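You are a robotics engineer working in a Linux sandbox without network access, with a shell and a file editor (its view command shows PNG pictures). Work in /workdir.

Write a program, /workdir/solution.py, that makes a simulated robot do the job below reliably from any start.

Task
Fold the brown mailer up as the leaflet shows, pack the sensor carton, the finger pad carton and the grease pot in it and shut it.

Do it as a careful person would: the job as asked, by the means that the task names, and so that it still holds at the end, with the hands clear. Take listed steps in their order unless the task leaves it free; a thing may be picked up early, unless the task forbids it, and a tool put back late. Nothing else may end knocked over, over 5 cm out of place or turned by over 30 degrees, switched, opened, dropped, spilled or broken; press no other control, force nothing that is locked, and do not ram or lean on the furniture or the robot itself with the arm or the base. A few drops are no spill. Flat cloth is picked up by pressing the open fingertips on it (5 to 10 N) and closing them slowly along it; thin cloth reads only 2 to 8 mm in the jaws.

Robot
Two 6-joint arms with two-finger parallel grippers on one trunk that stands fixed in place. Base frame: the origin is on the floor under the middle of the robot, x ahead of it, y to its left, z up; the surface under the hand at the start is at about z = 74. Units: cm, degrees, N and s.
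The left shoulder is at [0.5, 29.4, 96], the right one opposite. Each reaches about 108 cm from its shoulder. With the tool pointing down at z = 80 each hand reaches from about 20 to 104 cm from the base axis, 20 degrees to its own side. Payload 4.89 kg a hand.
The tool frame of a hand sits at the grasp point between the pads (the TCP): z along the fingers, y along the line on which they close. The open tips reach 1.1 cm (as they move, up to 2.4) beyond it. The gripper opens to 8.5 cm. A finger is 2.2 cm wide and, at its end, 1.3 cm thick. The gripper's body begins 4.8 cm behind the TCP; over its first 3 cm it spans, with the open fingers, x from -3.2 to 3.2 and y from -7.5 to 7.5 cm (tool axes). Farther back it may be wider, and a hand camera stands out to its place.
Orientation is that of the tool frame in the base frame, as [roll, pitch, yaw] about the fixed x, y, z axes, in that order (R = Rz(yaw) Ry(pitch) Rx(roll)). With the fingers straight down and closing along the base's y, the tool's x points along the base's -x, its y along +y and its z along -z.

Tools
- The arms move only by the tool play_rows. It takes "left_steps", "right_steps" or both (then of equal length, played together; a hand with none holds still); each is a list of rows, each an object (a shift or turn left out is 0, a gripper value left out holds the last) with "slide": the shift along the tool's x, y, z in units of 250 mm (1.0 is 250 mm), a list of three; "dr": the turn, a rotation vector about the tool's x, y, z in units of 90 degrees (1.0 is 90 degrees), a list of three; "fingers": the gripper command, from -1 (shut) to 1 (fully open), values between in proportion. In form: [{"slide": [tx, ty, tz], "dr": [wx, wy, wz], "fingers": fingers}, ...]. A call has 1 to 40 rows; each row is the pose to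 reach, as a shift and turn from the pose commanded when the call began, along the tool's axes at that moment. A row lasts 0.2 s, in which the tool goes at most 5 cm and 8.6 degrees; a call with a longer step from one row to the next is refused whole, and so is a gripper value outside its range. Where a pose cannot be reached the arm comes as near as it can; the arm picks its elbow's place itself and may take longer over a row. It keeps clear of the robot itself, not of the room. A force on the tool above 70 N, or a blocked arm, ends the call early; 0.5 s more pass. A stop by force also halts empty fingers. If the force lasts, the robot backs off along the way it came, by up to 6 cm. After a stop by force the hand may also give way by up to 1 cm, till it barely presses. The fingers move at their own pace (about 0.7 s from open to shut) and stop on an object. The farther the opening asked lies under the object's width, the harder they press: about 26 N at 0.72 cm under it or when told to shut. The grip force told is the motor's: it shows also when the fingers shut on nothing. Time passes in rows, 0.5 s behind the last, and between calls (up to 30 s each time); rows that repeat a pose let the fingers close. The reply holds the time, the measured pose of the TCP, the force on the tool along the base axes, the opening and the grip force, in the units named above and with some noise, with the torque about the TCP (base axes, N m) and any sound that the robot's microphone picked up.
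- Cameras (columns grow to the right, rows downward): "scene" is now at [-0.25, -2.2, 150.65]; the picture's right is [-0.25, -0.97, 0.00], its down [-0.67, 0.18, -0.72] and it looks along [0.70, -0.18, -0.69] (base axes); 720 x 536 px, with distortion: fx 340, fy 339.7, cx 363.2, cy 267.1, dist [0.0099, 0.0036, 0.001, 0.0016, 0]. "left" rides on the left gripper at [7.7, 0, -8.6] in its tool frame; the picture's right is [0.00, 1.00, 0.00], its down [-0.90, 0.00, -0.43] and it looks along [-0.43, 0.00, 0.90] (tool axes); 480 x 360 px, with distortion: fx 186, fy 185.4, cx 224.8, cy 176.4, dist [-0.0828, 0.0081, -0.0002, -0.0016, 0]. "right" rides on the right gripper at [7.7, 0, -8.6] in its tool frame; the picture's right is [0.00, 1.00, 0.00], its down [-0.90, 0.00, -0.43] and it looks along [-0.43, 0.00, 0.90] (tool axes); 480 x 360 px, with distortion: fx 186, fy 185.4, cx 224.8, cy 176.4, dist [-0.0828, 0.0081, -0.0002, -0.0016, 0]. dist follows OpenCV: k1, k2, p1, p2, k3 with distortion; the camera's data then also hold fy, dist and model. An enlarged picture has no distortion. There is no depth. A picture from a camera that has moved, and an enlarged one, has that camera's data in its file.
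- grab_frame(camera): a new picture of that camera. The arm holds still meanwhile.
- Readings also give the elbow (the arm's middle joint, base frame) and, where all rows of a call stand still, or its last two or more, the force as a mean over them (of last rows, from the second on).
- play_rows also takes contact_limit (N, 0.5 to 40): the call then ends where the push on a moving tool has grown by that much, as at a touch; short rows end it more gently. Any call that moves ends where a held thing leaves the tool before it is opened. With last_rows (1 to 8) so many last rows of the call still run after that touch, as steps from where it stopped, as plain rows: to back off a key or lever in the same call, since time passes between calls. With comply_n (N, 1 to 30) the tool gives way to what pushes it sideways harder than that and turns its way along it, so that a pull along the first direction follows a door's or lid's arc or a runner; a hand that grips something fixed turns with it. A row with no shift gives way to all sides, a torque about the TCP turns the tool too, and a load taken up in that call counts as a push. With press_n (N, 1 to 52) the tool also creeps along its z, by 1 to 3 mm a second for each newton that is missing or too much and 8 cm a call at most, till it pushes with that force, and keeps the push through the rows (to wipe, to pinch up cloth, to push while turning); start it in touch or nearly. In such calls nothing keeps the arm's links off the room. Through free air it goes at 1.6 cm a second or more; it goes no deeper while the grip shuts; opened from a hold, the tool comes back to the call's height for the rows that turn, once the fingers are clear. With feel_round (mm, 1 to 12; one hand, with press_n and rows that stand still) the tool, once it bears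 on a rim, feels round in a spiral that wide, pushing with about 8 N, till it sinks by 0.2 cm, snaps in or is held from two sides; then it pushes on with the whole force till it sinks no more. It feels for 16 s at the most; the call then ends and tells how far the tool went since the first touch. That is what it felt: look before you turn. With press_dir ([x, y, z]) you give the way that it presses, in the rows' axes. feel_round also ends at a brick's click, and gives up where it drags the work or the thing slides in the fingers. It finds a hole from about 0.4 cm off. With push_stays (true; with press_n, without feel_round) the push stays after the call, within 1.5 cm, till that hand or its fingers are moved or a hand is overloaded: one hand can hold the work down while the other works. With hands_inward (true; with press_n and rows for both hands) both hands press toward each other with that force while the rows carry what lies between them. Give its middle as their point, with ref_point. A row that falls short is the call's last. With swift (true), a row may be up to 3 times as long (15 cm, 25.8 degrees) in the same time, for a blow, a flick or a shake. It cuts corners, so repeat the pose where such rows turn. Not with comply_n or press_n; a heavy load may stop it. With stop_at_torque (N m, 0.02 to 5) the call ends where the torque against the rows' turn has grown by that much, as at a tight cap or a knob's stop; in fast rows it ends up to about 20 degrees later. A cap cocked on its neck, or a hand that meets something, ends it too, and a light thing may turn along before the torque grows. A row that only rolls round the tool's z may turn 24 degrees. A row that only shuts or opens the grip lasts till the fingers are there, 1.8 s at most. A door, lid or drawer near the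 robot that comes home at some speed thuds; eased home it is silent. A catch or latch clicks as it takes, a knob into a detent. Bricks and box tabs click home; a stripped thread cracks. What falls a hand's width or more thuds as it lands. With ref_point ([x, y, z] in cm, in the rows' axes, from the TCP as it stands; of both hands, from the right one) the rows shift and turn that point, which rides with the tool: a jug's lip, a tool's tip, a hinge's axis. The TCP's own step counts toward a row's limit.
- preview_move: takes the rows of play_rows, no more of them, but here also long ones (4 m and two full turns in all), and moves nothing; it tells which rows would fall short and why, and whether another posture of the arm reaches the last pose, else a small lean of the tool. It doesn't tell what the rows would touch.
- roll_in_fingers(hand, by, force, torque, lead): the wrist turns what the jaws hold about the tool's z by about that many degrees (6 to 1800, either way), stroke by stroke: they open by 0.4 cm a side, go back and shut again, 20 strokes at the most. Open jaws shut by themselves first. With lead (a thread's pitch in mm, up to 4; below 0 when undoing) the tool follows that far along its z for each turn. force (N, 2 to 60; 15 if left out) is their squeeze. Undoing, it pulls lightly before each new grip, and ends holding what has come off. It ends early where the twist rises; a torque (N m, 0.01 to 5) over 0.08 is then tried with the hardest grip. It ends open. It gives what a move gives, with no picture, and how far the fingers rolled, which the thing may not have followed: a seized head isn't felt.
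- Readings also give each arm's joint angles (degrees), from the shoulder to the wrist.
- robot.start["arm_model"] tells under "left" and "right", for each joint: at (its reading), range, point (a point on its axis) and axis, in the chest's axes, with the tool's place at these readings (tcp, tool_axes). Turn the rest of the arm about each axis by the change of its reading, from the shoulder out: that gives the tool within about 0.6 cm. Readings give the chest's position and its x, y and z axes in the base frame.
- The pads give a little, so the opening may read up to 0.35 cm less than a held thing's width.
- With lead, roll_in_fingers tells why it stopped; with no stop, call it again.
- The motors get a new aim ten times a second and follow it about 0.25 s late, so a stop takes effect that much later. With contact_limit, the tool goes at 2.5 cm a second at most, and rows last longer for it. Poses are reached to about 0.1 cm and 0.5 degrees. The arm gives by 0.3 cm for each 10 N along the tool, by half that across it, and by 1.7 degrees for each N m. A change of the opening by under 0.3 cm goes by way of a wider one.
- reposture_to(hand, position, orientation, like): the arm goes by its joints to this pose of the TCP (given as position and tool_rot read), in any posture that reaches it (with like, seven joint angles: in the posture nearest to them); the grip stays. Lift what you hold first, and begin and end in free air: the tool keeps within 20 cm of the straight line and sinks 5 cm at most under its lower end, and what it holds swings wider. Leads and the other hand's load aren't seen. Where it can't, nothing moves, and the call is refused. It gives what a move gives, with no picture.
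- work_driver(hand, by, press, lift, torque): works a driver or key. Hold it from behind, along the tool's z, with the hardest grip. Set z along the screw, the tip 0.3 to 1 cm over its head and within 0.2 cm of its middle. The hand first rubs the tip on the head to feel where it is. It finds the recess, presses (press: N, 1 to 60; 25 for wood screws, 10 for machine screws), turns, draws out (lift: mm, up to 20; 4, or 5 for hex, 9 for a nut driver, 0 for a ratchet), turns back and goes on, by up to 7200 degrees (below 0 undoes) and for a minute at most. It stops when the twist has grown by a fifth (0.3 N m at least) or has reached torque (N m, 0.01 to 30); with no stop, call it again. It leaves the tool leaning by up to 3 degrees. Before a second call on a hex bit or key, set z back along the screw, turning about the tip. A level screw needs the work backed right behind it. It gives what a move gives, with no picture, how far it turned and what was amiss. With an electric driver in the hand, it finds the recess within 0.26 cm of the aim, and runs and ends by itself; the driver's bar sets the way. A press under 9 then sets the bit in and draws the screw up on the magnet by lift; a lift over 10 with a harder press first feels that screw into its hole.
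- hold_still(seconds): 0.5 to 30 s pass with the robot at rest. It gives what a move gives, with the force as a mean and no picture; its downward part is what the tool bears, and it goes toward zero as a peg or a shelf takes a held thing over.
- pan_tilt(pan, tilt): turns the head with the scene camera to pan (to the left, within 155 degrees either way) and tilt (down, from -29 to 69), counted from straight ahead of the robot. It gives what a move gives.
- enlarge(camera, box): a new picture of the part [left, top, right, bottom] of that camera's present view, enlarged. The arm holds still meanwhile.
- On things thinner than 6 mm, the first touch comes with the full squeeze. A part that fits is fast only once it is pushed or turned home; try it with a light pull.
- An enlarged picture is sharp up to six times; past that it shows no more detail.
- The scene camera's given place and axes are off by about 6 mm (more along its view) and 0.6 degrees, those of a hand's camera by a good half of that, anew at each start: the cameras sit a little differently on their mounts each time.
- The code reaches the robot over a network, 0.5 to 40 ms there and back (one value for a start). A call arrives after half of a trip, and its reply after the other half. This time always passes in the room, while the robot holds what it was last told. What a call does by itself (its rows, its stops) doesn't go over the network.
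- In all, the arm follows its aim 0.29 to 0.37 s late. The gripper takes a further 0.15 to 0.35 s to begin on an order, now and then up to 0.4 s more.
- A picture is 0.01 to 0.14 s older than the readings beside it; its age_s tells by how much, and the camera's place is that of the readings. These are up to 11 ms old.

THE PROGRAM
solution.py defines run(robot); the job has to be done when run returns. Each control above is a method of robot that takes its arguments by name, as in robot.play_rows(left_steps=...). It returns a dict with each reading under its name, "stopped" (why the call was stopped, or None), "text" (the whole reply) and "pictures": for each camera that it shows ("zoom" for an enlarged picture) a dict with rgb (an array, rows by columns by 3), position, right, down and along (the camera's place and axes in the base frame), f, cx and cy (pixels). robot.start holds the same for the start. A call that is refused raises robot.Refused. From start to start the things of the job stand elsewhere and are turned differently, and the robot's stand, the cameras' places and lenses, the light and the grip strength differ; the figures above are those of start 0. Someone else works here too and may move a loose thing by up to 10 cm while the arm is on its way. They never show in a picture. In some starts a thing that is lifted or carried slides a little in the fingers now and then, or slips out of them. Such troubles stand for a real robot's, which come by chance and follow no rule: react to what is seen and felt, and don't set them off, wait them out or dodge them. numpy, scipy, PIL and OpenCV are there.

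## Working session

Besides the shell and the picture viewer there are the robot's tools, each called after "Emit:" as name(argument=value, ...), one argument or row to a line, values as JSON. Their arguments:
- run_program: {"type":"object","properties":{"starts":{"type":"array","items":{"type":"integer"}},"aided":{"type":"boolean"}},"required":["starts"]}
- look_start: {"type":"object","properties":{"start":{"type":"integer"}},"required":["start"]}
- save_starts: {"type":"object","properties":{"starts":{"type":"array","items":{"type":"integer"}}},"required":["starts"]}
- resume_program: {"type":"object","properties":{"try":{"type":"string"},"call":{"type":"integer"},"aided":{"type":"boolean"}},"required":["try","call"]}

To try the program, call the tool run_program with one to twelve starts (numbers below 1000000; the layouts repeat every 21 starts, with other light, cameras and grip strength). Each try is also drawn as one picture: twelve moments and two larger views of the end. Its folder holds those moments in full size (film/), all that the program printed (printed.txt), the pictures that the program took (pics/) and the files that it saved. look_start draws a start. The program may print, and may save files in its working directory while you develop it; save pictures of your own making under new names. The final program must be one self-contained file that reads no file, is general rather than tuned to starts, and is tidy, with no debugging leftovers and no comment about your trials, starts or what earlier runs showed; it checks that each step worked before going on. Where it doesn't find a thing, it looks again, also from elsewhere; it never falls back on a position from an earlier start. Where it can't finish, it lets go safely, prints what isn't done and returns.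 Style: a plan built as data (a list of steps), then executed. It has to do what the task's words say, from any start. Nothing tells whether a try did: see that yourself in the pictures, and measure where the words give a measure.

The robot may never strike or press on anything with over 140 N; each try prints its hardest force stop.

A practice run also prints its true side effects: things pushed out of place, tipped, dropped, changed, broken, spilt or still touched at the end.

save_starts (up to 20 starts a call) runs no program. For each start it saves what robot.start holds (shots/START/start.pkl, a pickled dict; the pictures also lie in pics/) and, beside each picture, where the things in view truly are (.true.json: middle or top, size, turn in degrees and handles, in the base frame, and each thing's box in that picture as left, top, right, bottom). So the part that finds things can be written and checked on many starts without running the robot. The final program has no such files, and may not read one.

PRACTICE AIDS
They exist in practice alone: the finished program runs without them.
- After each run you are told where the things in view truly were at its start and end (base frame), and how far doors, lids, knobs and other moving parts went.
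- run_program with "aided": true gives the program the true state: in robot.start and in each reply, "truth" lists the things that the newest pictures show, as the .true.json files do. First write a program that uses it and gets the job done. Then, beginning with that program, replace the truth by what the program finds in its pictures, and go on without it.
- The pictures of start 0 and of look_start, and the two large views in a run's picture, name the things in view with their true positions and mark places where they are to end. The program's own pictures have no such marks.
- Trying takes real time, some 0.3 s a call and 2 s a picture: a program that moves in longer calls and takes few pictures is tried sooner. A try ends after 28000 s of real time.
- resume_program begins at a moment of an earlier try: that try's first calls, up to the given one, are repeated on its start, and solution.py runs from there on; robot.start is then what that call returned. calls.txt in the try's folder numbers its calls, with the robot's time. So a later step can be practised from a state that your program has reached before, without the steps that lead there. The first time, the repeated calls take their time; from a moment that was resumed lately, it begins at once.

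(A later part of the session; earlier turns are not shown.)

```bash
cd /workdir && ls && ls dev && cat dev/base.py && cat mk lg dt
```

```text
__pycache__
bev.py
dev
dt
geo0.py
lg
m0.png
m1.png
mk
mont.py
pics
rect.py
rect_raw.png
runs
shots
show_true.py
solution.py
start0
v.png
v2.png
base.py
design.py
e1.py
e10.py
e11.py
e2.py
e3.py
e4.py
e5.py
e6.py
e7.py
e8.py
e9.py
fake.py
kin.py
model.py
steps.py
steps_032.py
t1.py
t2.py
t3.py
t4.py
t5.py
t6.py
v1.py
import math, time
import numpy as np
import cv2
from scipy.spatial.transform import Rotation as Rot
from PIL import Image

HANDS = ('left', 'right')
Z = np.array([0., 0., 1.])
def unit(v):
    v = np.asarray(v, float); return v / np.linalg.norm(v)
def rotv(axis, deg):
    return Rot.from_rotvec(unit(axis) * math.radians(deg)).as_matrix()
def rot_angle(A, B):
    return math.degrees(np.linalg.norm(Rot.from_matrix(A.T @ B).as_rotvec()))
def slerp(A, B, s):
    return A @ Rot.from_rotvec(Rot.from_matrix(A.T @ B).as_rotvec() * s).as_matrix()
def frame(z, x=None, y=None):
    z = unit(z)
    if x is not None:
        x = unit(np.asarray(x, float) - z * np.dot(x, z)); y = np.cross(z, x)
    else:
        y = unit(np.asarray(y, float) - z * np.dot(y, z)); x = np.cross(y, z)
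    return np.column_stack([x, y, z])
def tip_len(opening):
    # how far the finger ends reach beyond the TCP
    return math.sqrt(5.715 ** 2 - (opening / 2 - .6) ** 2) - 3.283

class Bot:
    def __init__(s, robot):
        s.ncall = -1; s.scene = robot.start.get('pictures', {}).get('scene'); s.r = robot; s.last = robot.start; s.cmd = {}; s.open = {}; s.truth = {}
        s.note(robot.start)
        for h in HANDS:
            s.cmd[h] = s.pose(h); s.open[h] = min(8.5, s.last[h + '_opening'])
    def note(s, r):
        if 'left_position' in r: s.last = r
        s.seen = set(); s.ncall += 1
        for t in r.get('truth') or []:
            s.truth[t['name'].replace('brown mailer ', '')] = t; s.seen.add(t['name'].replace('brown mailer ', ''))
        return r
    def pose(s, h):
        return np.array(s.last[h + '_position'], float), Rot.from_euler('xyz', s.last[h + '_tool_rot'], degrees=True).as_matrix()
    def force(s, h): return np.array(s.last[h + '_wrist_force'])
    def play(s, paths, **kw):
        """paths: hand -> list of (p, R, opening), one per row"""
        w = check(s, paths)
        if w['gap'] < 1 or w['spare'] < 1.5 or w['roll'] > 170: log('CHECK', w)
        if w['gap'] < -1 or w['spare'] < 0 or w['roll'] > 175: raise RuntimeError(str(w))
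        n = max(len(v) for v in paths.values())
        paths = {h: v + [v[-1]] * (n - len(v)) for h, v in paths.items()}
        for a in range(0, n, 40):
            args = {}
            for h, v in paths.items():
                p0, R0 = s.cmd[h]; rows = []
                for p, R, o in v[a:a + 40]:
                    row = {'slide': (R0.T @ (p - p0) / 25).tolist(), 'dr': (Rot.from_matrix(R0.T @ R).as_rotvec() / (math.pi / 2)).tolist()}
                    if o is not None: row['fingers'] = float(np.clip(o / 4.25 - 1, -1, 1))
                    rows.append(row)
                args[h + '_steps'] = rows
            r = s.note(s.r.play_rows(**args, **kw))
            for h, v in paths.items():
                p, R, o = v[a:a + 40][-1]
                s.cmd[h] = s.pose(h) if r['stopped'] or 'press_n' in kw else (p, R)
                if o is not None: s.open[h] = o
            extra = [l for l in r['text'].split('\n') if not l.startswith(('t:', 'left_', 'right_', 'chest', 'head', 'left joints', 'right joints', 'stopped'))]
            if extra: log('   !!', ' | '.join(extra)[:300])
            if r['stopped']: break
        return r
    def path(s, h, way, v=4.5, w=8., start=None):
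        p0, R0 = start or s.cmd[h]; out = []
        for wp in way:
            p, R = np.asarray(wp[0], float), wp[1]; o = wp[2] if len(wp) > 2 else None
            n = max(1, math.ceil(max(np.linalg.norm(p - p0) / v, rot_angle(R0, R) / w) - 1e-6))
            out += [(p0 + (p - p0) * k / n, slerp(R0, R, k / n), o) for k in range(1, n + 1)]
            p0, R0 = p, R
        return out
    def go(s, v=4.5, w=8., hold=0, opts=None, **ways):
        paths = {h: s.path(h, way, v, w) for h, way in ways.items()}
        for h in paths: paths[h] += [paths[h][-1]] * hold
        return s.play(paths, **(opts or {}))
    def mailer(s):
        m = s.truth['brown mailer']; A = [[0, 0]]; B = [m['centre'][:2]]
        for k, uv in {'left outer wall': (-9.08, 0), 'right outer wall': (9.08, 0), 'front wall': (0, -5.1), 'back wall': (0, 5.1)}.items():
            if k in s.seen: A.append(uv); B.append(s.truth[k]['pivot'][:2])
        A = np.array(A) @ [1, 1j]; B = np.array(B) @ [1, 1j]
        w = np.sum((B - B.mean()) * np.conj(A - A.mean())) + 70 * np.exp(1j * math.radians(m['yaw'])); w /= abs(w); c = B.mean() - w * A.mean()
        return np.array([c.real, c.imag, 74.0]), rotv(Z, math.degrees(np.angle(w)))
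    def angles(s):
        ab = lambda k: ''.join(w[0] for w in k.split()).upper()
        m = s.truth['brown mailer']
        return ' '.join(f"{ab(k)}={t['now']:.0f}" + ('' if k in s.seen else '?') for k, t in sorted(s.truth.items()) if 'now' in t and abs(t['now']) > .5) + f" M={m['centre']} {m['yaw']} t{m['tilt']}"
    def zoom(s, cam, pt, half, name=None):
        c = s.scene if cam == 'scene' and s.scene else s.note(s.r.grab_frame(camera=cam))['pictures'][cam]
        if cam == 'scene': s.scene = c
        d = np.asarray(pt) - c['position']; z = d @ c['along']
        x = c['cx'] + c['f'] * (d @ c['right']) / z; y = c['cy'] + c['f'] * (d @ c['down']) / z; hw = c['f'] * half / z
        H, W = c['rgb'].shape[:2]
        box = [int(max(0, x - hw)), int(max(0, y - hw * .75)), int(min(W, x + hw)), int(min(H, y + hw * .75))]
        r = s.r.enlarge(camera=cam, box=box); s.ncall += 1
        if name: Image.fromarray(r['pictures']['zoom']['rgb']).save(name + '.png')
        return r['pictures']['zoom']

def tool(F, tip, z, x=None, y=None, o=0., off=(0, 0, 0)):
    """pose whose finger end (plus off, tool axes) is at tip; all in frame F"""
    c, M = F
    R = M @ frame(z, x=x, y=y)
    return (c + M @ np.asarray(tip, float) - R @ (np.array([0, 0, tip_len(o)]) + off), R, o)
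def lean(deg, toward):
    """tool axis for a hand whose wrist leans by deg toward a level direction"""
    t = unit(list(toward) + [0]) if len(toward) == 2 else unit(toward); a = math.radians(deg)
    return -(Z * math.cos(a) + t * math.sin(a))
LOG = open('log.txt', 'w')
def log(*a):
    print(*a, file=LOG, flush=True)
def f1(v): return '[' + ' '.join(f'{x:.1f}' for x in v) + ']'
def f2(v): return '[' + ' '.join(f'{x:.2f}' for x in v) + ']'
def st(b, F, tag=''):
    c, M = F; out = []
    for h in HANDS:
        p, R = b.pose(h); o = b.last[h + '_opening']
        out.append(f"{h[0]}:{f2(M.T @ (p + R[:, 2] * tip_len(o) - c))} F{f1(M.T @ b.force(h))}")
    log(f"#{b.ncall} {b.last['t']:.0f}s {tag}", *out, (b.last['stopped'] or '')[:40], b.angles())
up = lambda t, d: (t[0] + Z * d, t[1], t[2])
def touch(b, h, depth=3., n=3., way=-Z):
    p, R = b.cmd[h]
    return b.go(v=.15, opts=dict(contact_limit=n), **{h: [(p + way * depth, R)]})
def press(b, h, n):
    touch(b, h); p, R = b.cmd[h]
    return b.go(v=.25, hold=1, **{h: [(p - Z * n / 33, R)]})
def press(b, h, n):
    touch(b, h); p, R = b.cmd[h]
    return b.go(hold=6, opts=dict(press_n=n, push_stays=True, press_dir=(R.T @ -Z).tolist()), **{h: [(p, R)]})
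#!/bin/bash
cat "$@" > /workdir/solution.py; python3 -m py_compile /workdir/solution.py
#!/usr/bin/env python3
import sys,glob,re
n=int(sys.argv[1]) if len(sys.argv)>1 else 60; k=int(sys.argv[2]) if len(sys.argv)>2 else 1
d=sorted(glob.glob('/workdir/runs/*'))[-k]; print(d)
L=open(d+'/log.txt').read().split('\n')[:-1]; last={}; out=[]
for l in L:
    m=re.match(r'(#\d+ \d+s .*?) (l:.*?\] F\[.*?\]) (r:.*?\] F\[.*?\])(.*) (M=.*)',l)
    if not m: out.append(l[:200]); continue
    o=[m[1]]
    for key,t in (('l',m[2]),('r',m[3])):
        v=[float(x) for x in re.findall(r'-?\d+\.\d+',t)]
        if key not in last or max(abs(a-b) for a,b in zip(v[:3],last[key][:3]))>.15 or max(abs(a-b) for a,b in zip(v[3:],last[key][3:]))>2.5: o.append(t); last[key]=v
    o.append(re.sub(r'[A-Z]+=-?\d+\??','',m[4]).strip())
    for a,v,q in re.findall(r'([A-Z]+)=(-?\d+)(\??)',m[4]):
        if not q and abs(int(v)-last.get(a,0))>=2: o.append(f'{a}={v}'); last[a]=int(v)
    v=[float(x) for x in re.findall(r'-?\d+\.?\d*',m[5])]
    if 'M' not in last or max(abs(a-b) for a,b in zip(v[:3],last['M'][:3]))>.25 or max(abs(a-b) for a,b in zip(v[3:],last['M'][3:]))>1.5: o.append(m[5]); last['M']=v
    out.append(' '.join(x for x in o if x))
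print('\n'.join(out[-n:]))
#!/bin/bash
cd /tmp/fake; cat /workdir/dev/{base,kin,model,design,steps}.py /workdir/$1 > t.py; python3 t.py
```

```bash
cd /workdir && cat dev/steps.py
```

```text
HAND = {1: 'right', -1: 'left'}
FRONT = (0, -1)
def place(F, pose):
    return (F[0] + F[1] @ pose[0], F[1] @ pose[1], pose[2])
def grip(tip, R, o=0., off=(0, 0, 0)):
    return (np.asarray(tip, float) - R @ (np.array([0, 0, tip_len(o)]) + off), R, o)
def attitude(cam, deg=0., toward=None):
    """fingers down, the camera on the side cam (u, v); then the wrist leans by deg toward a direction"""
    t = unit([*(cam if toward is None else toward), 0])
    return rotv(np.cross(Z, t), deg) @ frame(-Z, x=[*cam, 0])
def pushing(point, normal, R):
    """closed fingers that touch the plane through point from the side normal"""
    n = unit(normal); t = (R.T @ n)[:2]; half = np.array([1.1, 1.3])
    corner = -half * np.clip(t * 4, -1, 1)
    return grip(point + n * (half @ abs(t) + corner @ t), R, 0., (*corner, 0))
def standing(uv, R):
    """closed fingers with their lowest corner on the card"""
    return grip([*uv, .15 + 1.1 * abs(R[2, 0]) + 1.3 * abs(R[2, 1])], R)
def chain(wall, lid):
    """the tuck flap's crease for the angles of back wall and lid to the table"""
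    a, b = math.radians(wall), math.radians(lid)
    return 5.1 + 5.18 * math.cos(a) + 9.97 * math.cos(b), .075 + 5.18 * math.sin(a) + 9.97 * math.sin(b)
def polar(hinge, out, r, deg):
    a = math.radians(deg)
    return np.array([*hinge, 0.]) + np.array([*out, 0.]) * r * math.cos(a) + Z * r * math.sin(a)
def at_edge(point, out, R):
    """upright closed fingers, with the lower edge that faces against out at point"""
    return pushing(point, [*out, 0], R)
def raised(pose, z):
    p, R, o = pose
    return (p + Z * max(0., z - (p + R[:, 2] * tip_len(o))[2]), R, o)

def show(b, F, tag): st(b, F, tag)
def mv(b, F, h, poses, **k): return b.go(**{h: [place(F, p) for p in poses]}, **k)
def now(b, F, h):
    p, R = b.cmd[h]
    return (F[1].T @ (p - F[0]), F[1].T @ R, b.open[h])
def transit(b, F, z, **goals):
    ways = {h: [place(F, p) for p in (raised(now(b, F, h), z), raised(g, z), g)] for h, g in goals.items()}
    paths = {h: [] for h in goals}
    for i in range(3):
        part = {h: b.path(h, [w[i]], start=paths[h][-1][:2] if i else None) for h, w in ways.items()}
        n = max(map(len, part.values()))
        for h in goals: paths[h] += part[h] + part[h][-1:] * (n - len(part[h]))
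    return b.play(paths)
def dwell(b, t): b.note(b.r.hold_still(seconds=t))
def sync(b, h):
    b.cmd[h] = b.pose(h)
def let_go(b, h):
    p, R = b.cmd[h]
    for _ in range(2):
        if not b.go(v=.6, hold=2, **{h: [(p + Z * 3.6, R)]})['stopped']: break
    sync(b, h)
def hold_down(b, h, against=np.zeros(3), n=42):
    touch(b, h); p, R = b.cmd[h]
    opts = dict(press_n=n, push_stays=True, press_dir=(R.T @ -Z).tolist())
    radial = unit((p - [6, 42 * SIDE[h], 0]) * [1, 1, 0])
    b.go(v=.06, hold=4, opts=opts, **{h: [(p - radial * .2, R)]})
    p, R = b.cmd[h]; side = (b.force(h) - against) * [1, 1, 0]
    if np.linalg.norm(side) > 3: b.go(v=.06, hold=2, opts=opts, **{h: [(p + side / 40, R)]})
def lift_flap(b, F, h, hinge, out, L, finger, top, drift=(0, 0)):
    """crease a flat flap by friction on its edge, then get under it and push it over to the angle top"""
    hinge = np.array(hinge, float); out = np.array(out, float)
    E = lambda d, z: finger(polar(hinge, out, L + d, 0) + Z * z)
    push = lambda: (F[1].T @ b.force(h))[:2] @ out
    for bite in (.35, .47, .6):
        mv(b, F, h, [E(.8, .5)], v=1.5, hold=2); sync(b, h)
        way, d = [E(.5, -.03)], -.25
        for _ in range(6):
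            mv(b, F, h, way + [E(d, -.03)], v=.3, hold=2); way = []
            if push() > 3: break
            d -= .2
        found = d + push() / 30; pivot = hinge + out * found
        arc = lambda a: finger(polar(pivot, out, L - bite, a) - Z * .03)
        b.play({h: [place(F, arc(a)) for a in (0, 0, 1.5, 3.5, 6, 9, 13, 18, 24, 30, 36, 42, 42, 42)]}); show(b, F, f'42 {found:.2f}')
        mv(b, F, h, [shifted(arc(42), [*out * 1.2, -.8]), E(found + .7, 1.), E(found + .5, .1)], v=1., hold=1); show(b, F, 'let down')
        def P(a):
            q = polar(pivot + np.array(drift) * np.clip((a - 70) / 50, 0, 1), out, L - (a > 90), a)
            q[2] = max(.1, q[2] - np.interp(a, [45, 90], [.7, 1.]) * (a <= 90) + np.interp(a, [90, 180], [0, .15]))
            return finger(q)
        b.play({h: [place(F, P(a)) for a in (0, 8, 13, 18, 24, 30, 36, 43, 50, 50, 50, 50)]}); show(b, F, '50')
        if push() > 1.: break
    if top > 50: mv(b, F, h, [P(a) for a in list(range(58, top, 8)) + [top]], v=.8, hold=3); show(b, F, f'top {top}')
    P.found = found
    return P
def back_wall(b, F, s):
    w, k = HAND[s], HAND[-s]; u = s * 1.
    H = standing([-s * 4.5, -3], attitude(FRONT, 35, [-s * .7, -1])); R = attitude(FRONT)
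    transit(b, F, 12, **{k: raised(H, 2.), w: at_edge(np.array([u, 26., 2.]), (0, 1), R)})
    hold_down(b, k, F[1] @ [0, -4, 0]); show(b, F, 'held')
    P = lift_flap(b, F, w, (u, 20.25), (0, 1), 4.85, lambda q: at_edge(q, (0, 1), R), 135)
    u = s * 1.
    def T(wall, lid, o=0., dv=0., deep=-1.4, deg=0.):
        R = attitude([s, 0], deg, (0, 1))
        return grip(np.array([u, *chain(wall, lid)]) + [0, dv, 0] + R[:, 2] * deep, R, o)
    L = lambda wall, lid, o=0.: T(wall, lid, o, 0., 1.5, 90. - lid)
    mv(b, F, w, [P(110), P(85), P(60), raised(P(60), 7), raised(T(0, 0, 5., .5), 7)], v=1.8, hold=1); sync(b, w)
    mv(b, F, w, [T(0, 0, 5., .5)], v=1.8, hold=1); show(b, F, 'straddle')
    mv(b, F, w, [T(0, 0, 3., .3), T(0, 0, 0.)], hold=4); show(b, F, 'pinched')
    mv(b, F, w, [T(a, a + min(14, a)) for a in range(0, 81, 8)], v=1.8, hold=1); show(b, F, 'lifted')
    mv(b, F, w, [T(80, 94, .9)], hold=2); show(b, F, 'loose')
    mv(b, F, w, [L(90, 90, .9)], v=.8, hold=1); show(b, F, 'down')
    mv(b, F, w, [L(90, 90)], hold=3); show(b, F, 'on lid')
    mv(b, F, w, [L(*k) for k in ((95, 85), (105, 80), (120, 78))], v=.8, hold=1); show(b, F, '120')
    mv(b, F, w, [L(*k) for k in ((135, 80), (148, 84), (157, 87), (165, 89))], v=.8, hold=2); dwell(b, 8); show(b, F, 'over')
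    mv(b, F, w, [L(*k) for k in ((150, 85), (130, 77), (112, 70), (98, 64))], v=1.2); show(b, F, 'back')
    mv(b, F, w, [L(98, 64, 4.)], hold=3); show(b, F, 'open')
    p, R, o = L(98, 64, 4.)
    mv(b, F, w, [(p - R[:, 2] * 8, R, o)], v=1.5); show(b, F, 'free')
def front_wall(b, F, s):
    w, k = HAND[s], HAND[-s]; R = attitude(FRONT)
    H = standing([-s * 3.5, 2.7], attitude(FRONT, 33, [-s, -.15]))
    let_go(b, k); show(b, F, 'let go')
    transit(b, F, 3, **{k: raised(H, 2.)}); F = b.mailer()
    transit(b, F, 22, **{w: at_edge(np.array([s * 2.6, -11.2, 2.]), FRONT, R)})
    hold_down(b, k, F[1] @ [0, 4, 0]); show(b, F, 'held')
    P = lift_flap(b, F, w, (s * 2.6, -5.1), FRONT, 5.2, lambda q: at_edge(q, FRONT, R), 157, drift=(s * 4, 0)); dwell(b, 7)
    mv(b, F, w, [P(a) for a in (150, 130, 110, 90, 70)] + [raised(P(70), 8)], v=1.5); show(b, F, 'free')
def look(b, F, name):
    b.zoom('scene', F[0] + F[1] @ [0, 4, 5], 24, name)

def ear_pose(s, e, a):
    """the finger behind the ear on side s of the front (e = -1) or back (e = 1) wall, at its angle a"""
    t = math.radians(a); r = np.interp(a, [40, 90], [3.3, 2.6])
    along, normal = np.array([s * math.cos(t), -e * math.sin(t), 0]), np.array([s * math.sin(t), e * math.cos(t), 0])
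    if e < 0:
        turn = math.radians(np.interp(a, [-10, 20, 120], [-20, 10, 85]))
        R = rotv(along, -s * np.interp(a, [60, 130], [18, 8])) @ attitude([-s * math.cos(turn), -math.sin(turn)])
        if R[:, 2] @ normal > 0: R = rotv(along, s * np.interp(a, [60, 130], [18, 8])) @ attitude([-s * math.cos(turn), -math.sin(turn)])
    else:
        turn = math.radians(np.interp(a, [20, 120], [10, 85]))
        cam = [s * math.cos(turn), -math.sin(turn)]
        R = attitude(cam, np.interp(a, [0, 60, 120], [42, 30, 14]), np.array(cam) + [s * .6, 0])
    return pushing(np.array([s * 8.85, e * 5.1, np.interp(a, [130, 155], [2.3, 1.1])]) + along * r + normal * .08, normal, R)
def ear_way(s, e, top):
    first = ear_pose(s, e, 10)
    way = [shifted(first, [s * du, dv, 0]) for du, dv in ((3.5, 5.7), (-1.1, 5.3), (-.2, 2.5))] if e > 0 else [ear_pose(s, e, a) for a in range(-60, 10, 10)]
    return way + [ear_pose(s, e, a) for a in list(range(10, top, 10)) + [top]]
def holder(s):
    return standing([-s * 4.7, -1.3], attitude(FRONT, 15))
def side_holder(s):
    return grip([-s * 12.8, 0, .15 + 1.1 * math.sin(math.radians(15))], attitude([-s, 0], 15), 7.)

def ears(b, F, s, top=165, es=(1, -1)):
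    w = HAND[s]
    for e in es:
        way = ear_way(s, e, top)
        transit(b, F, 8, **{w: way[0]})
        mv(b, F, w, way[1:], v=1.2, hold=2); dwell(b, 4); show(b, F, f'ear {s} {e}')
        back = ear_pose(s, e, 125)
        mv(b, F, w, [ear_pose(s, e, 145), back, raised(back, 7.5)], v=1.2, hold=2); show(b, F, 'free')
def outer_pad(s, point, deg, o):
    """open fingers, the lower edge of the outer pad at point"""
    a = math.radians(deg)
    return grip(point + np.array([-s * math.cos(a), 0, math.sin(a)]) * o / 2, attitude(FRONT, deg, [s, 0]), o)
def straddle(s, z, deg, o):
    """the outer finger against the standing outer wall"""
    a = math.radians(deg)
    return grip([s * (9.37 - o / 2 * math.cos(a)), 0, z + o / 2 * math.sin(a)], attitude(FRONT, deg, [s, 0]), o)
def shifted(pose, d): return (pose[0] + d, pose[1], pose[2])
def side_wall(b, F, s):
    w = HAND[s]; R = attitude(FRONT); V = lambda pose, v: shifted(pose, [0, v, 0])
    finger = lambda q: outer_pad(s, q, 5, 5.)
    transit(b, F, 9, **{w: finger(np.array([s * 20.6, -2.5, 2.]))})
    found = lift_flap(b, F, w, (s * 14.52, -2.5), (s, 0), 5.33, finger, 50).found
    D = lambda a: np.array([s * math.cos(math.radians(a)), 0, math.sin(math.radians(a))])
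    def G(wall, inner, d, o=0., r=.35):
        return outer_pad(s, np.array([s * 9.08, -.5, .075]) + d * D(wall) + r * D(inner), 90 - inner, o)
    mv(b, F, w, [G(0, 58, 5.7, 5, 3.6), G(0, 66, 5.7, 4, 2.8)], v=.8, hold=1); show(b, F, '66')
    mv(b, F, w, [G(0, 66, 5.6, 3, 1.8)] + [G(0, 66, 5.5, o, 1.2) for o in (2, 1, 0)], v=.8, hold=4); show(b, F, 'pinched')
    mv(b, F, w, [G(a, i, 5.6) for a, i in ((15, 72), (30, 82), (45, 90), (60, 96), (75, 101), (86, 104))], v=.8, hold=2); dwell(b, 5); show(b, F, 'up')
    mv(b, F, w, [G(a, 106, 5.6) for a in (72, 58, 44)], v=.8, hold=1); show(b, F, 'back')
    start = None
    for d in np.arange(5.4, 3.7, -.2):
        mv(b, F, w, [G(44, 106, d)], v=.5, hold=2); show(b, F, f"press {d:.1f}")
        push = (F[1].T @ b.force(w)) @ D(44); at = (F[1].T @ b.pose(w)[0]) @ D(44)
        if start is None and push > 4: start = at
        if push > 35 or start is not None and start - at > .6: break
    dwell(b, 4); show(b, F, 'dwelt')
    mv(b, F, w, [G(47, 106, 5.2), G(47, 106, 5.2, 3)], v=.5, hold=3); show(b, F, 'open')
    mv(b, F, w, [G(47, 106, 5.2, 3, 7)], v=2., hold=1); show(b, F, 'off')
    W = lambda d: V(shifted(straddle(s, 3.4, 45, 4.5), [s * d, 0, 0]), 1)
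    mv(b, F, w, [raised(W(9), 11), W(9)], v=2.5, hold=1); show(b, F, 'V')
    for d in (4, 2, 0):
        mv(b, F, w, [W(d)], v=.8, hold=2); show(b, F, f'V {d}')
    for k in ((3.2, 30, 4.3), (3., 15, 4.), (2.4, 0, 3.3), (2.1, 0, 2.2), (2., 0, 1.2)):
        mv(b, F, w, [V(straddle(s, *k), 1)], v=.6, w=5, hold=1); show(b, F, f'straddle {k}')
    mv(b, F, w, [grip([s * 8.94, 1, 1.9], R, .3)], v=.6, hold=3); show(b, F, 'squeezed')
    mv(b, F, w, [grip([s * 8.94, 1, 1.5], R, .3)], v=.15, hold=2); show(b, F, 'down')
    mv(b, F, w, [grip([s * 8.94, 1, 1.7], R, 3.)], v=.6, hold=4); show(b, F, 'opened')
    mv(b, F, w, [grip([s * 8.94, 1, 9], R, 3.)], v=2); show(b, F, 'free')

def aside(s): return grip([s * 17, -8, 14], attitude(FRONT))
def swap(b, F, s, H, against=(0, 0, 0)):
    """the hand of side s works next, the other one holds"""
    let_go(b, HAND[s]) if b.force(HAND[s])[2] > 10 else None
    transit(b, F, 8, **{HAND[s]: aside(s)})
    b.note(b.r.grab_frame(camera='scene')); F = b.mailer()
    transit(b, F, 8, **{HAND[-s]: raised(H, 1.6)})
    hold_down(b, HAND[-s], F[1] @ against); F = b.mailer(); show(b, F, 'held')
    return F

def drag(b, F, h, goal, yaw, s=1, n=30):
    G = (np.array([*goal, 74.]), rotv(Z, yaw)); P = grip([s * 11.7, 0, .15], attitude([s, 0]), 8.2)
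    transit(b, F, 12, **{h: raised(P, 1.)}); touch(b, h); p, R = b.cmd[h]
    opts = dict(press_n=n, press_dir=(R.T @ -Z).tolist())
    b.go(hold=3, opts=opts, **{h: [(p, R)]}); p, R = b.cmd[h]; show(b, F, 'pressed'); log(F[1].T @ b.last[h + '_moment'])
    way = []
    for t in np.linspace(0, 1, 12)[1:]:
        T = slerp(F[1], G[1], t) @ F[1].T
        way.append((F[0] + (G[0] - F[0]) * t + T @ (p - F[0]), T @ R))
    b.go(v=1.5, w=6, hold=1, opts=opts, **{h: way}); show(b, G, 'dragged'); log(G[1].T @ b.last[h + '_moment'])
    let_go(b, h); show(b, G, 'free')

WALL = 88.
def rim_holder(s):
    R = attitude([s, 0], 14)
    return grip([s * 8.7, -3.6, 5.45], R, 0., (-1.1, 0, 0))
def on_tuck(s, u, lid, tuck, o=0., up=1.4):
    R = attitude([s, 0], 90. - lid - tuck, (0, 1))
    return grip(np.array([u, *chain(WALL, lid)]) - R[:, 2] * up, R, o)
def on_lid(s, o=0., down=1.):
    return grip(np.array([s * 3., *chain(WALL, 90)]) - Z * down, attitude([s, 0], 20), o)
def wing_pose(s, a, d=3.4):
    t = math.radians(a); along, normal = np.array([s * math.cos(t), -math.sin(t), 0]), np.array([s * math.sin(t), math.cos(t), 0])
    return pushing(np.array([s * 8.27, chain(WALL, 90)[0], 11.6]) + along * d + normal * .08, normal, attitude(FRONT, 60, [s, 0]))
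def vee(s, lid, tuck, dl, dt):
    D = lambda a: np.array([0, math.cos(math.radians(a)), math.sin(math.radians(a))])
    ridge = np.array([s * 1., *chain(WALL, lid)])
    B = ridge - dl * D(lid) + .08 * D(lid - 90); A = ridge + dt * D(lid + tuck) + .08 * D(lid + tuck - 90)
    return grip((A + B) / 2, attitude([s, 0], math.degrees(math.atan2((B - A)[2], (B - A)[1])), FRONT), float(np.linalg.norm(B - A)))
def behind(s, lid, dl, deg, o):
    """open fingers, the far one with its tip on the outside of the lid (or, at dl = None, with its pad behind the tuck flap's crease)"""
    D = lambda a: np.array([0, math.cos(math.radians(a)), math.sin(math.radians(a))])
    R = attitude([s, 0], deg, FRONT); ridge = np.array([s * 1., *chain(WALL, lid)])
    B = ridge - dl * D(max(lid, 90 + deg)) + .08 * D(lid - 90)
    return grip(B - D(deg) * o / 2, R, o)
def take_lid(b, F, s, lid, tuck):
    w = HAND[s]; u = s * 3.
    transit(b, F, 20, **{w: on_tuck(s, u, lid, tuck, 7., 6.5)})
    mv(b, F, w, [on_tuck(s, u, lid, tuck, 7.)], v=1.5, hold=1); show(b, F, 'straddle')
    mv(b, F, w, [on_tuck(s, u, lid, tuck, o) for o in (5, 3, 1.5, 0)], hold=3); show(b, F, 'pinched')
    mv(b, F, w, [on_tuck(s, u, lid + (90 - lid) * k / 6, tuck * (1 - k / 6)) for k in range(1, 7)], v=1.5, hold=1); show(b, F, 'upright')
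    mv(b, F, w, [on_tuck(s, u, 90, 0, .9)], hold=2)
    mv(b, F, w, [on_lid(s, .9)], v=.8, w=5, hold=1); show(b, F, 'down')
    mv(b, F, w, [on_lid(s)], hold=3); show(b, F, 'on lid')
def wing(b, F, s, top=152):
    w = HAND[s]; first = wing_pose(s, 0)
    mv(b, F, w, [raised(now(b, F, w), 10), shifted(first, [s * 5, -3, 2]), shifted(first, [s * 3.5, 1, 0]), shifted(first, [0, 1, 0])], v=3, hold=1); show(b, F, 'behind wing')
    for part in ((0, 15, 30, 45), (60, 75, 90), (105, 120, 135, top)):
        mv(b, F, w, [wing_pose(s, a) for a in part], v=.8, hold=1); show(b, F, f'wing {part[-1]}')
    dwell(b, 8)
    mv(b, F, w, [wing_pose(s, a) for a in (135, 115, 95, 75)] + [shifted(wing_pose(s, 75), [s * 6, -2, 2])], v=1.5, hold=1); show(b, F, 'free')
def hand_over(b, F, s):
    """the hand of side s takes the lid from the other one"""
    w, k = HAND[s], HAND[-s]; back = lambda P, d: (P[0] - P[1][:, 2] * d, P[1], P[2])
    mv(b, F, w, [shifted(back(on_lid(s, 3.), 8), [s * 6, 0, 0]), back(on_lid(s, 3.), 7.5), on_lid(s, 3.)], v=2, hold=1)
    mv(b, F, w, [on_lid(s)], hold=4); show(b, F, 'both')
    mv(b, F, k, [on_lid(-s, 3.)], hold=3)
    mv(b, F, k, [back(on_lid(-s, 3.), 7.5), shifted(back(on_lid(-s, 0.), 8), [-s * 10, 0, 0])], v=2); show(b, F, 'handed')
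def bend_tuck(b, F, s):
    w = HAND[s]; u = s * 3.
    mv(b, F, w, [on_lid(s, .9)], hold=2)
    mv(b, F, w, [on_tuck(s, u, 90, 0, .9, 1.8)], v=.8, w=5, hold=1)
    mv(b, F, w, [on_tuck(s, u, 90, 0, 0, 1.8)], hold=3); show(b, F, 'on tuck')
    mv(b, F, w, [on_tuck(s, u, 90 - 5 * k, 12 * k, 0, 1.8) for k in range(1, 11)], v=1.5, hold=1); dwell(b, 6); show(b, F, 'bent')
    mv(b, F, w, [on_tuck(s, u, 40 + 6 * k, 120 - 10 * k, 0, 1.8) for k in range(1, 6)], v=1.5, hold=1); show(b, F, 'eased')
    mv(b, F, w, [on_tuck(s, u, 70, 70, 4, 1.8)], hold=3); show(b, F, 'open')
    mv(b, F, w, [on_tuck(s, u, 70, 70, 4, 8)], v=1.5, hold=1); show(b, F, 'free')
def shut(b, F, s, lid):
    w = HAND[s]; first = shifted(behind(s, lid, 1.2, -5, 8.4), [0, 1.5, 0])
    transit(b, F, 22, **{w: first}); show(b, F, 'behind')
    mv(b, F, w, [behind(s, a, np.interp(a, [60, 110], [1.2, 3.]), -5, 8.4) for a in np.linspace(lid, 110, 7)], v=1.5, hold=1); show(b, F, '110')
    mv(b, F, w, [behind(s, 125, 3., -12, 8.4), behind(s, 143, 3., -20, 8.4)], v=1., hold=1); show(b, F, '143')
    mv(b, F, w, [behind(s, 143, 3., -20, o) for o in (7.5, 6.5, 5.7, 5.2)], hold=3); show(b, F, 'narrow')
    for k in ((143, 64, 3., 3.2), (143, 80, 3., 2.9), (143, 98, 3., 2.6), (144, 116, 3., 2.3), (152, 116, 3., 2.2), (160, 114, 3., 1.9)):
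        mv(b, F, w, [vee(s, *k)], v=.4, w=4, hold=2); show(b, F, f"vee {k} {b.last[w + '_opening']}")
    mv(b, F, w, [behind(s, 163, 3., 20, 4.5)], v=.4, w=4, hold=2); show(b, F, 'tuck let go')
    for a, deg in ((168, 5), (175, -8), (180, -10)):
        mv(b, F, w, [behind(s, a, 2.5, deg, 4.5)][:1], v=.5, w=5, hold=2); show(b, F, f'down {a}')
```

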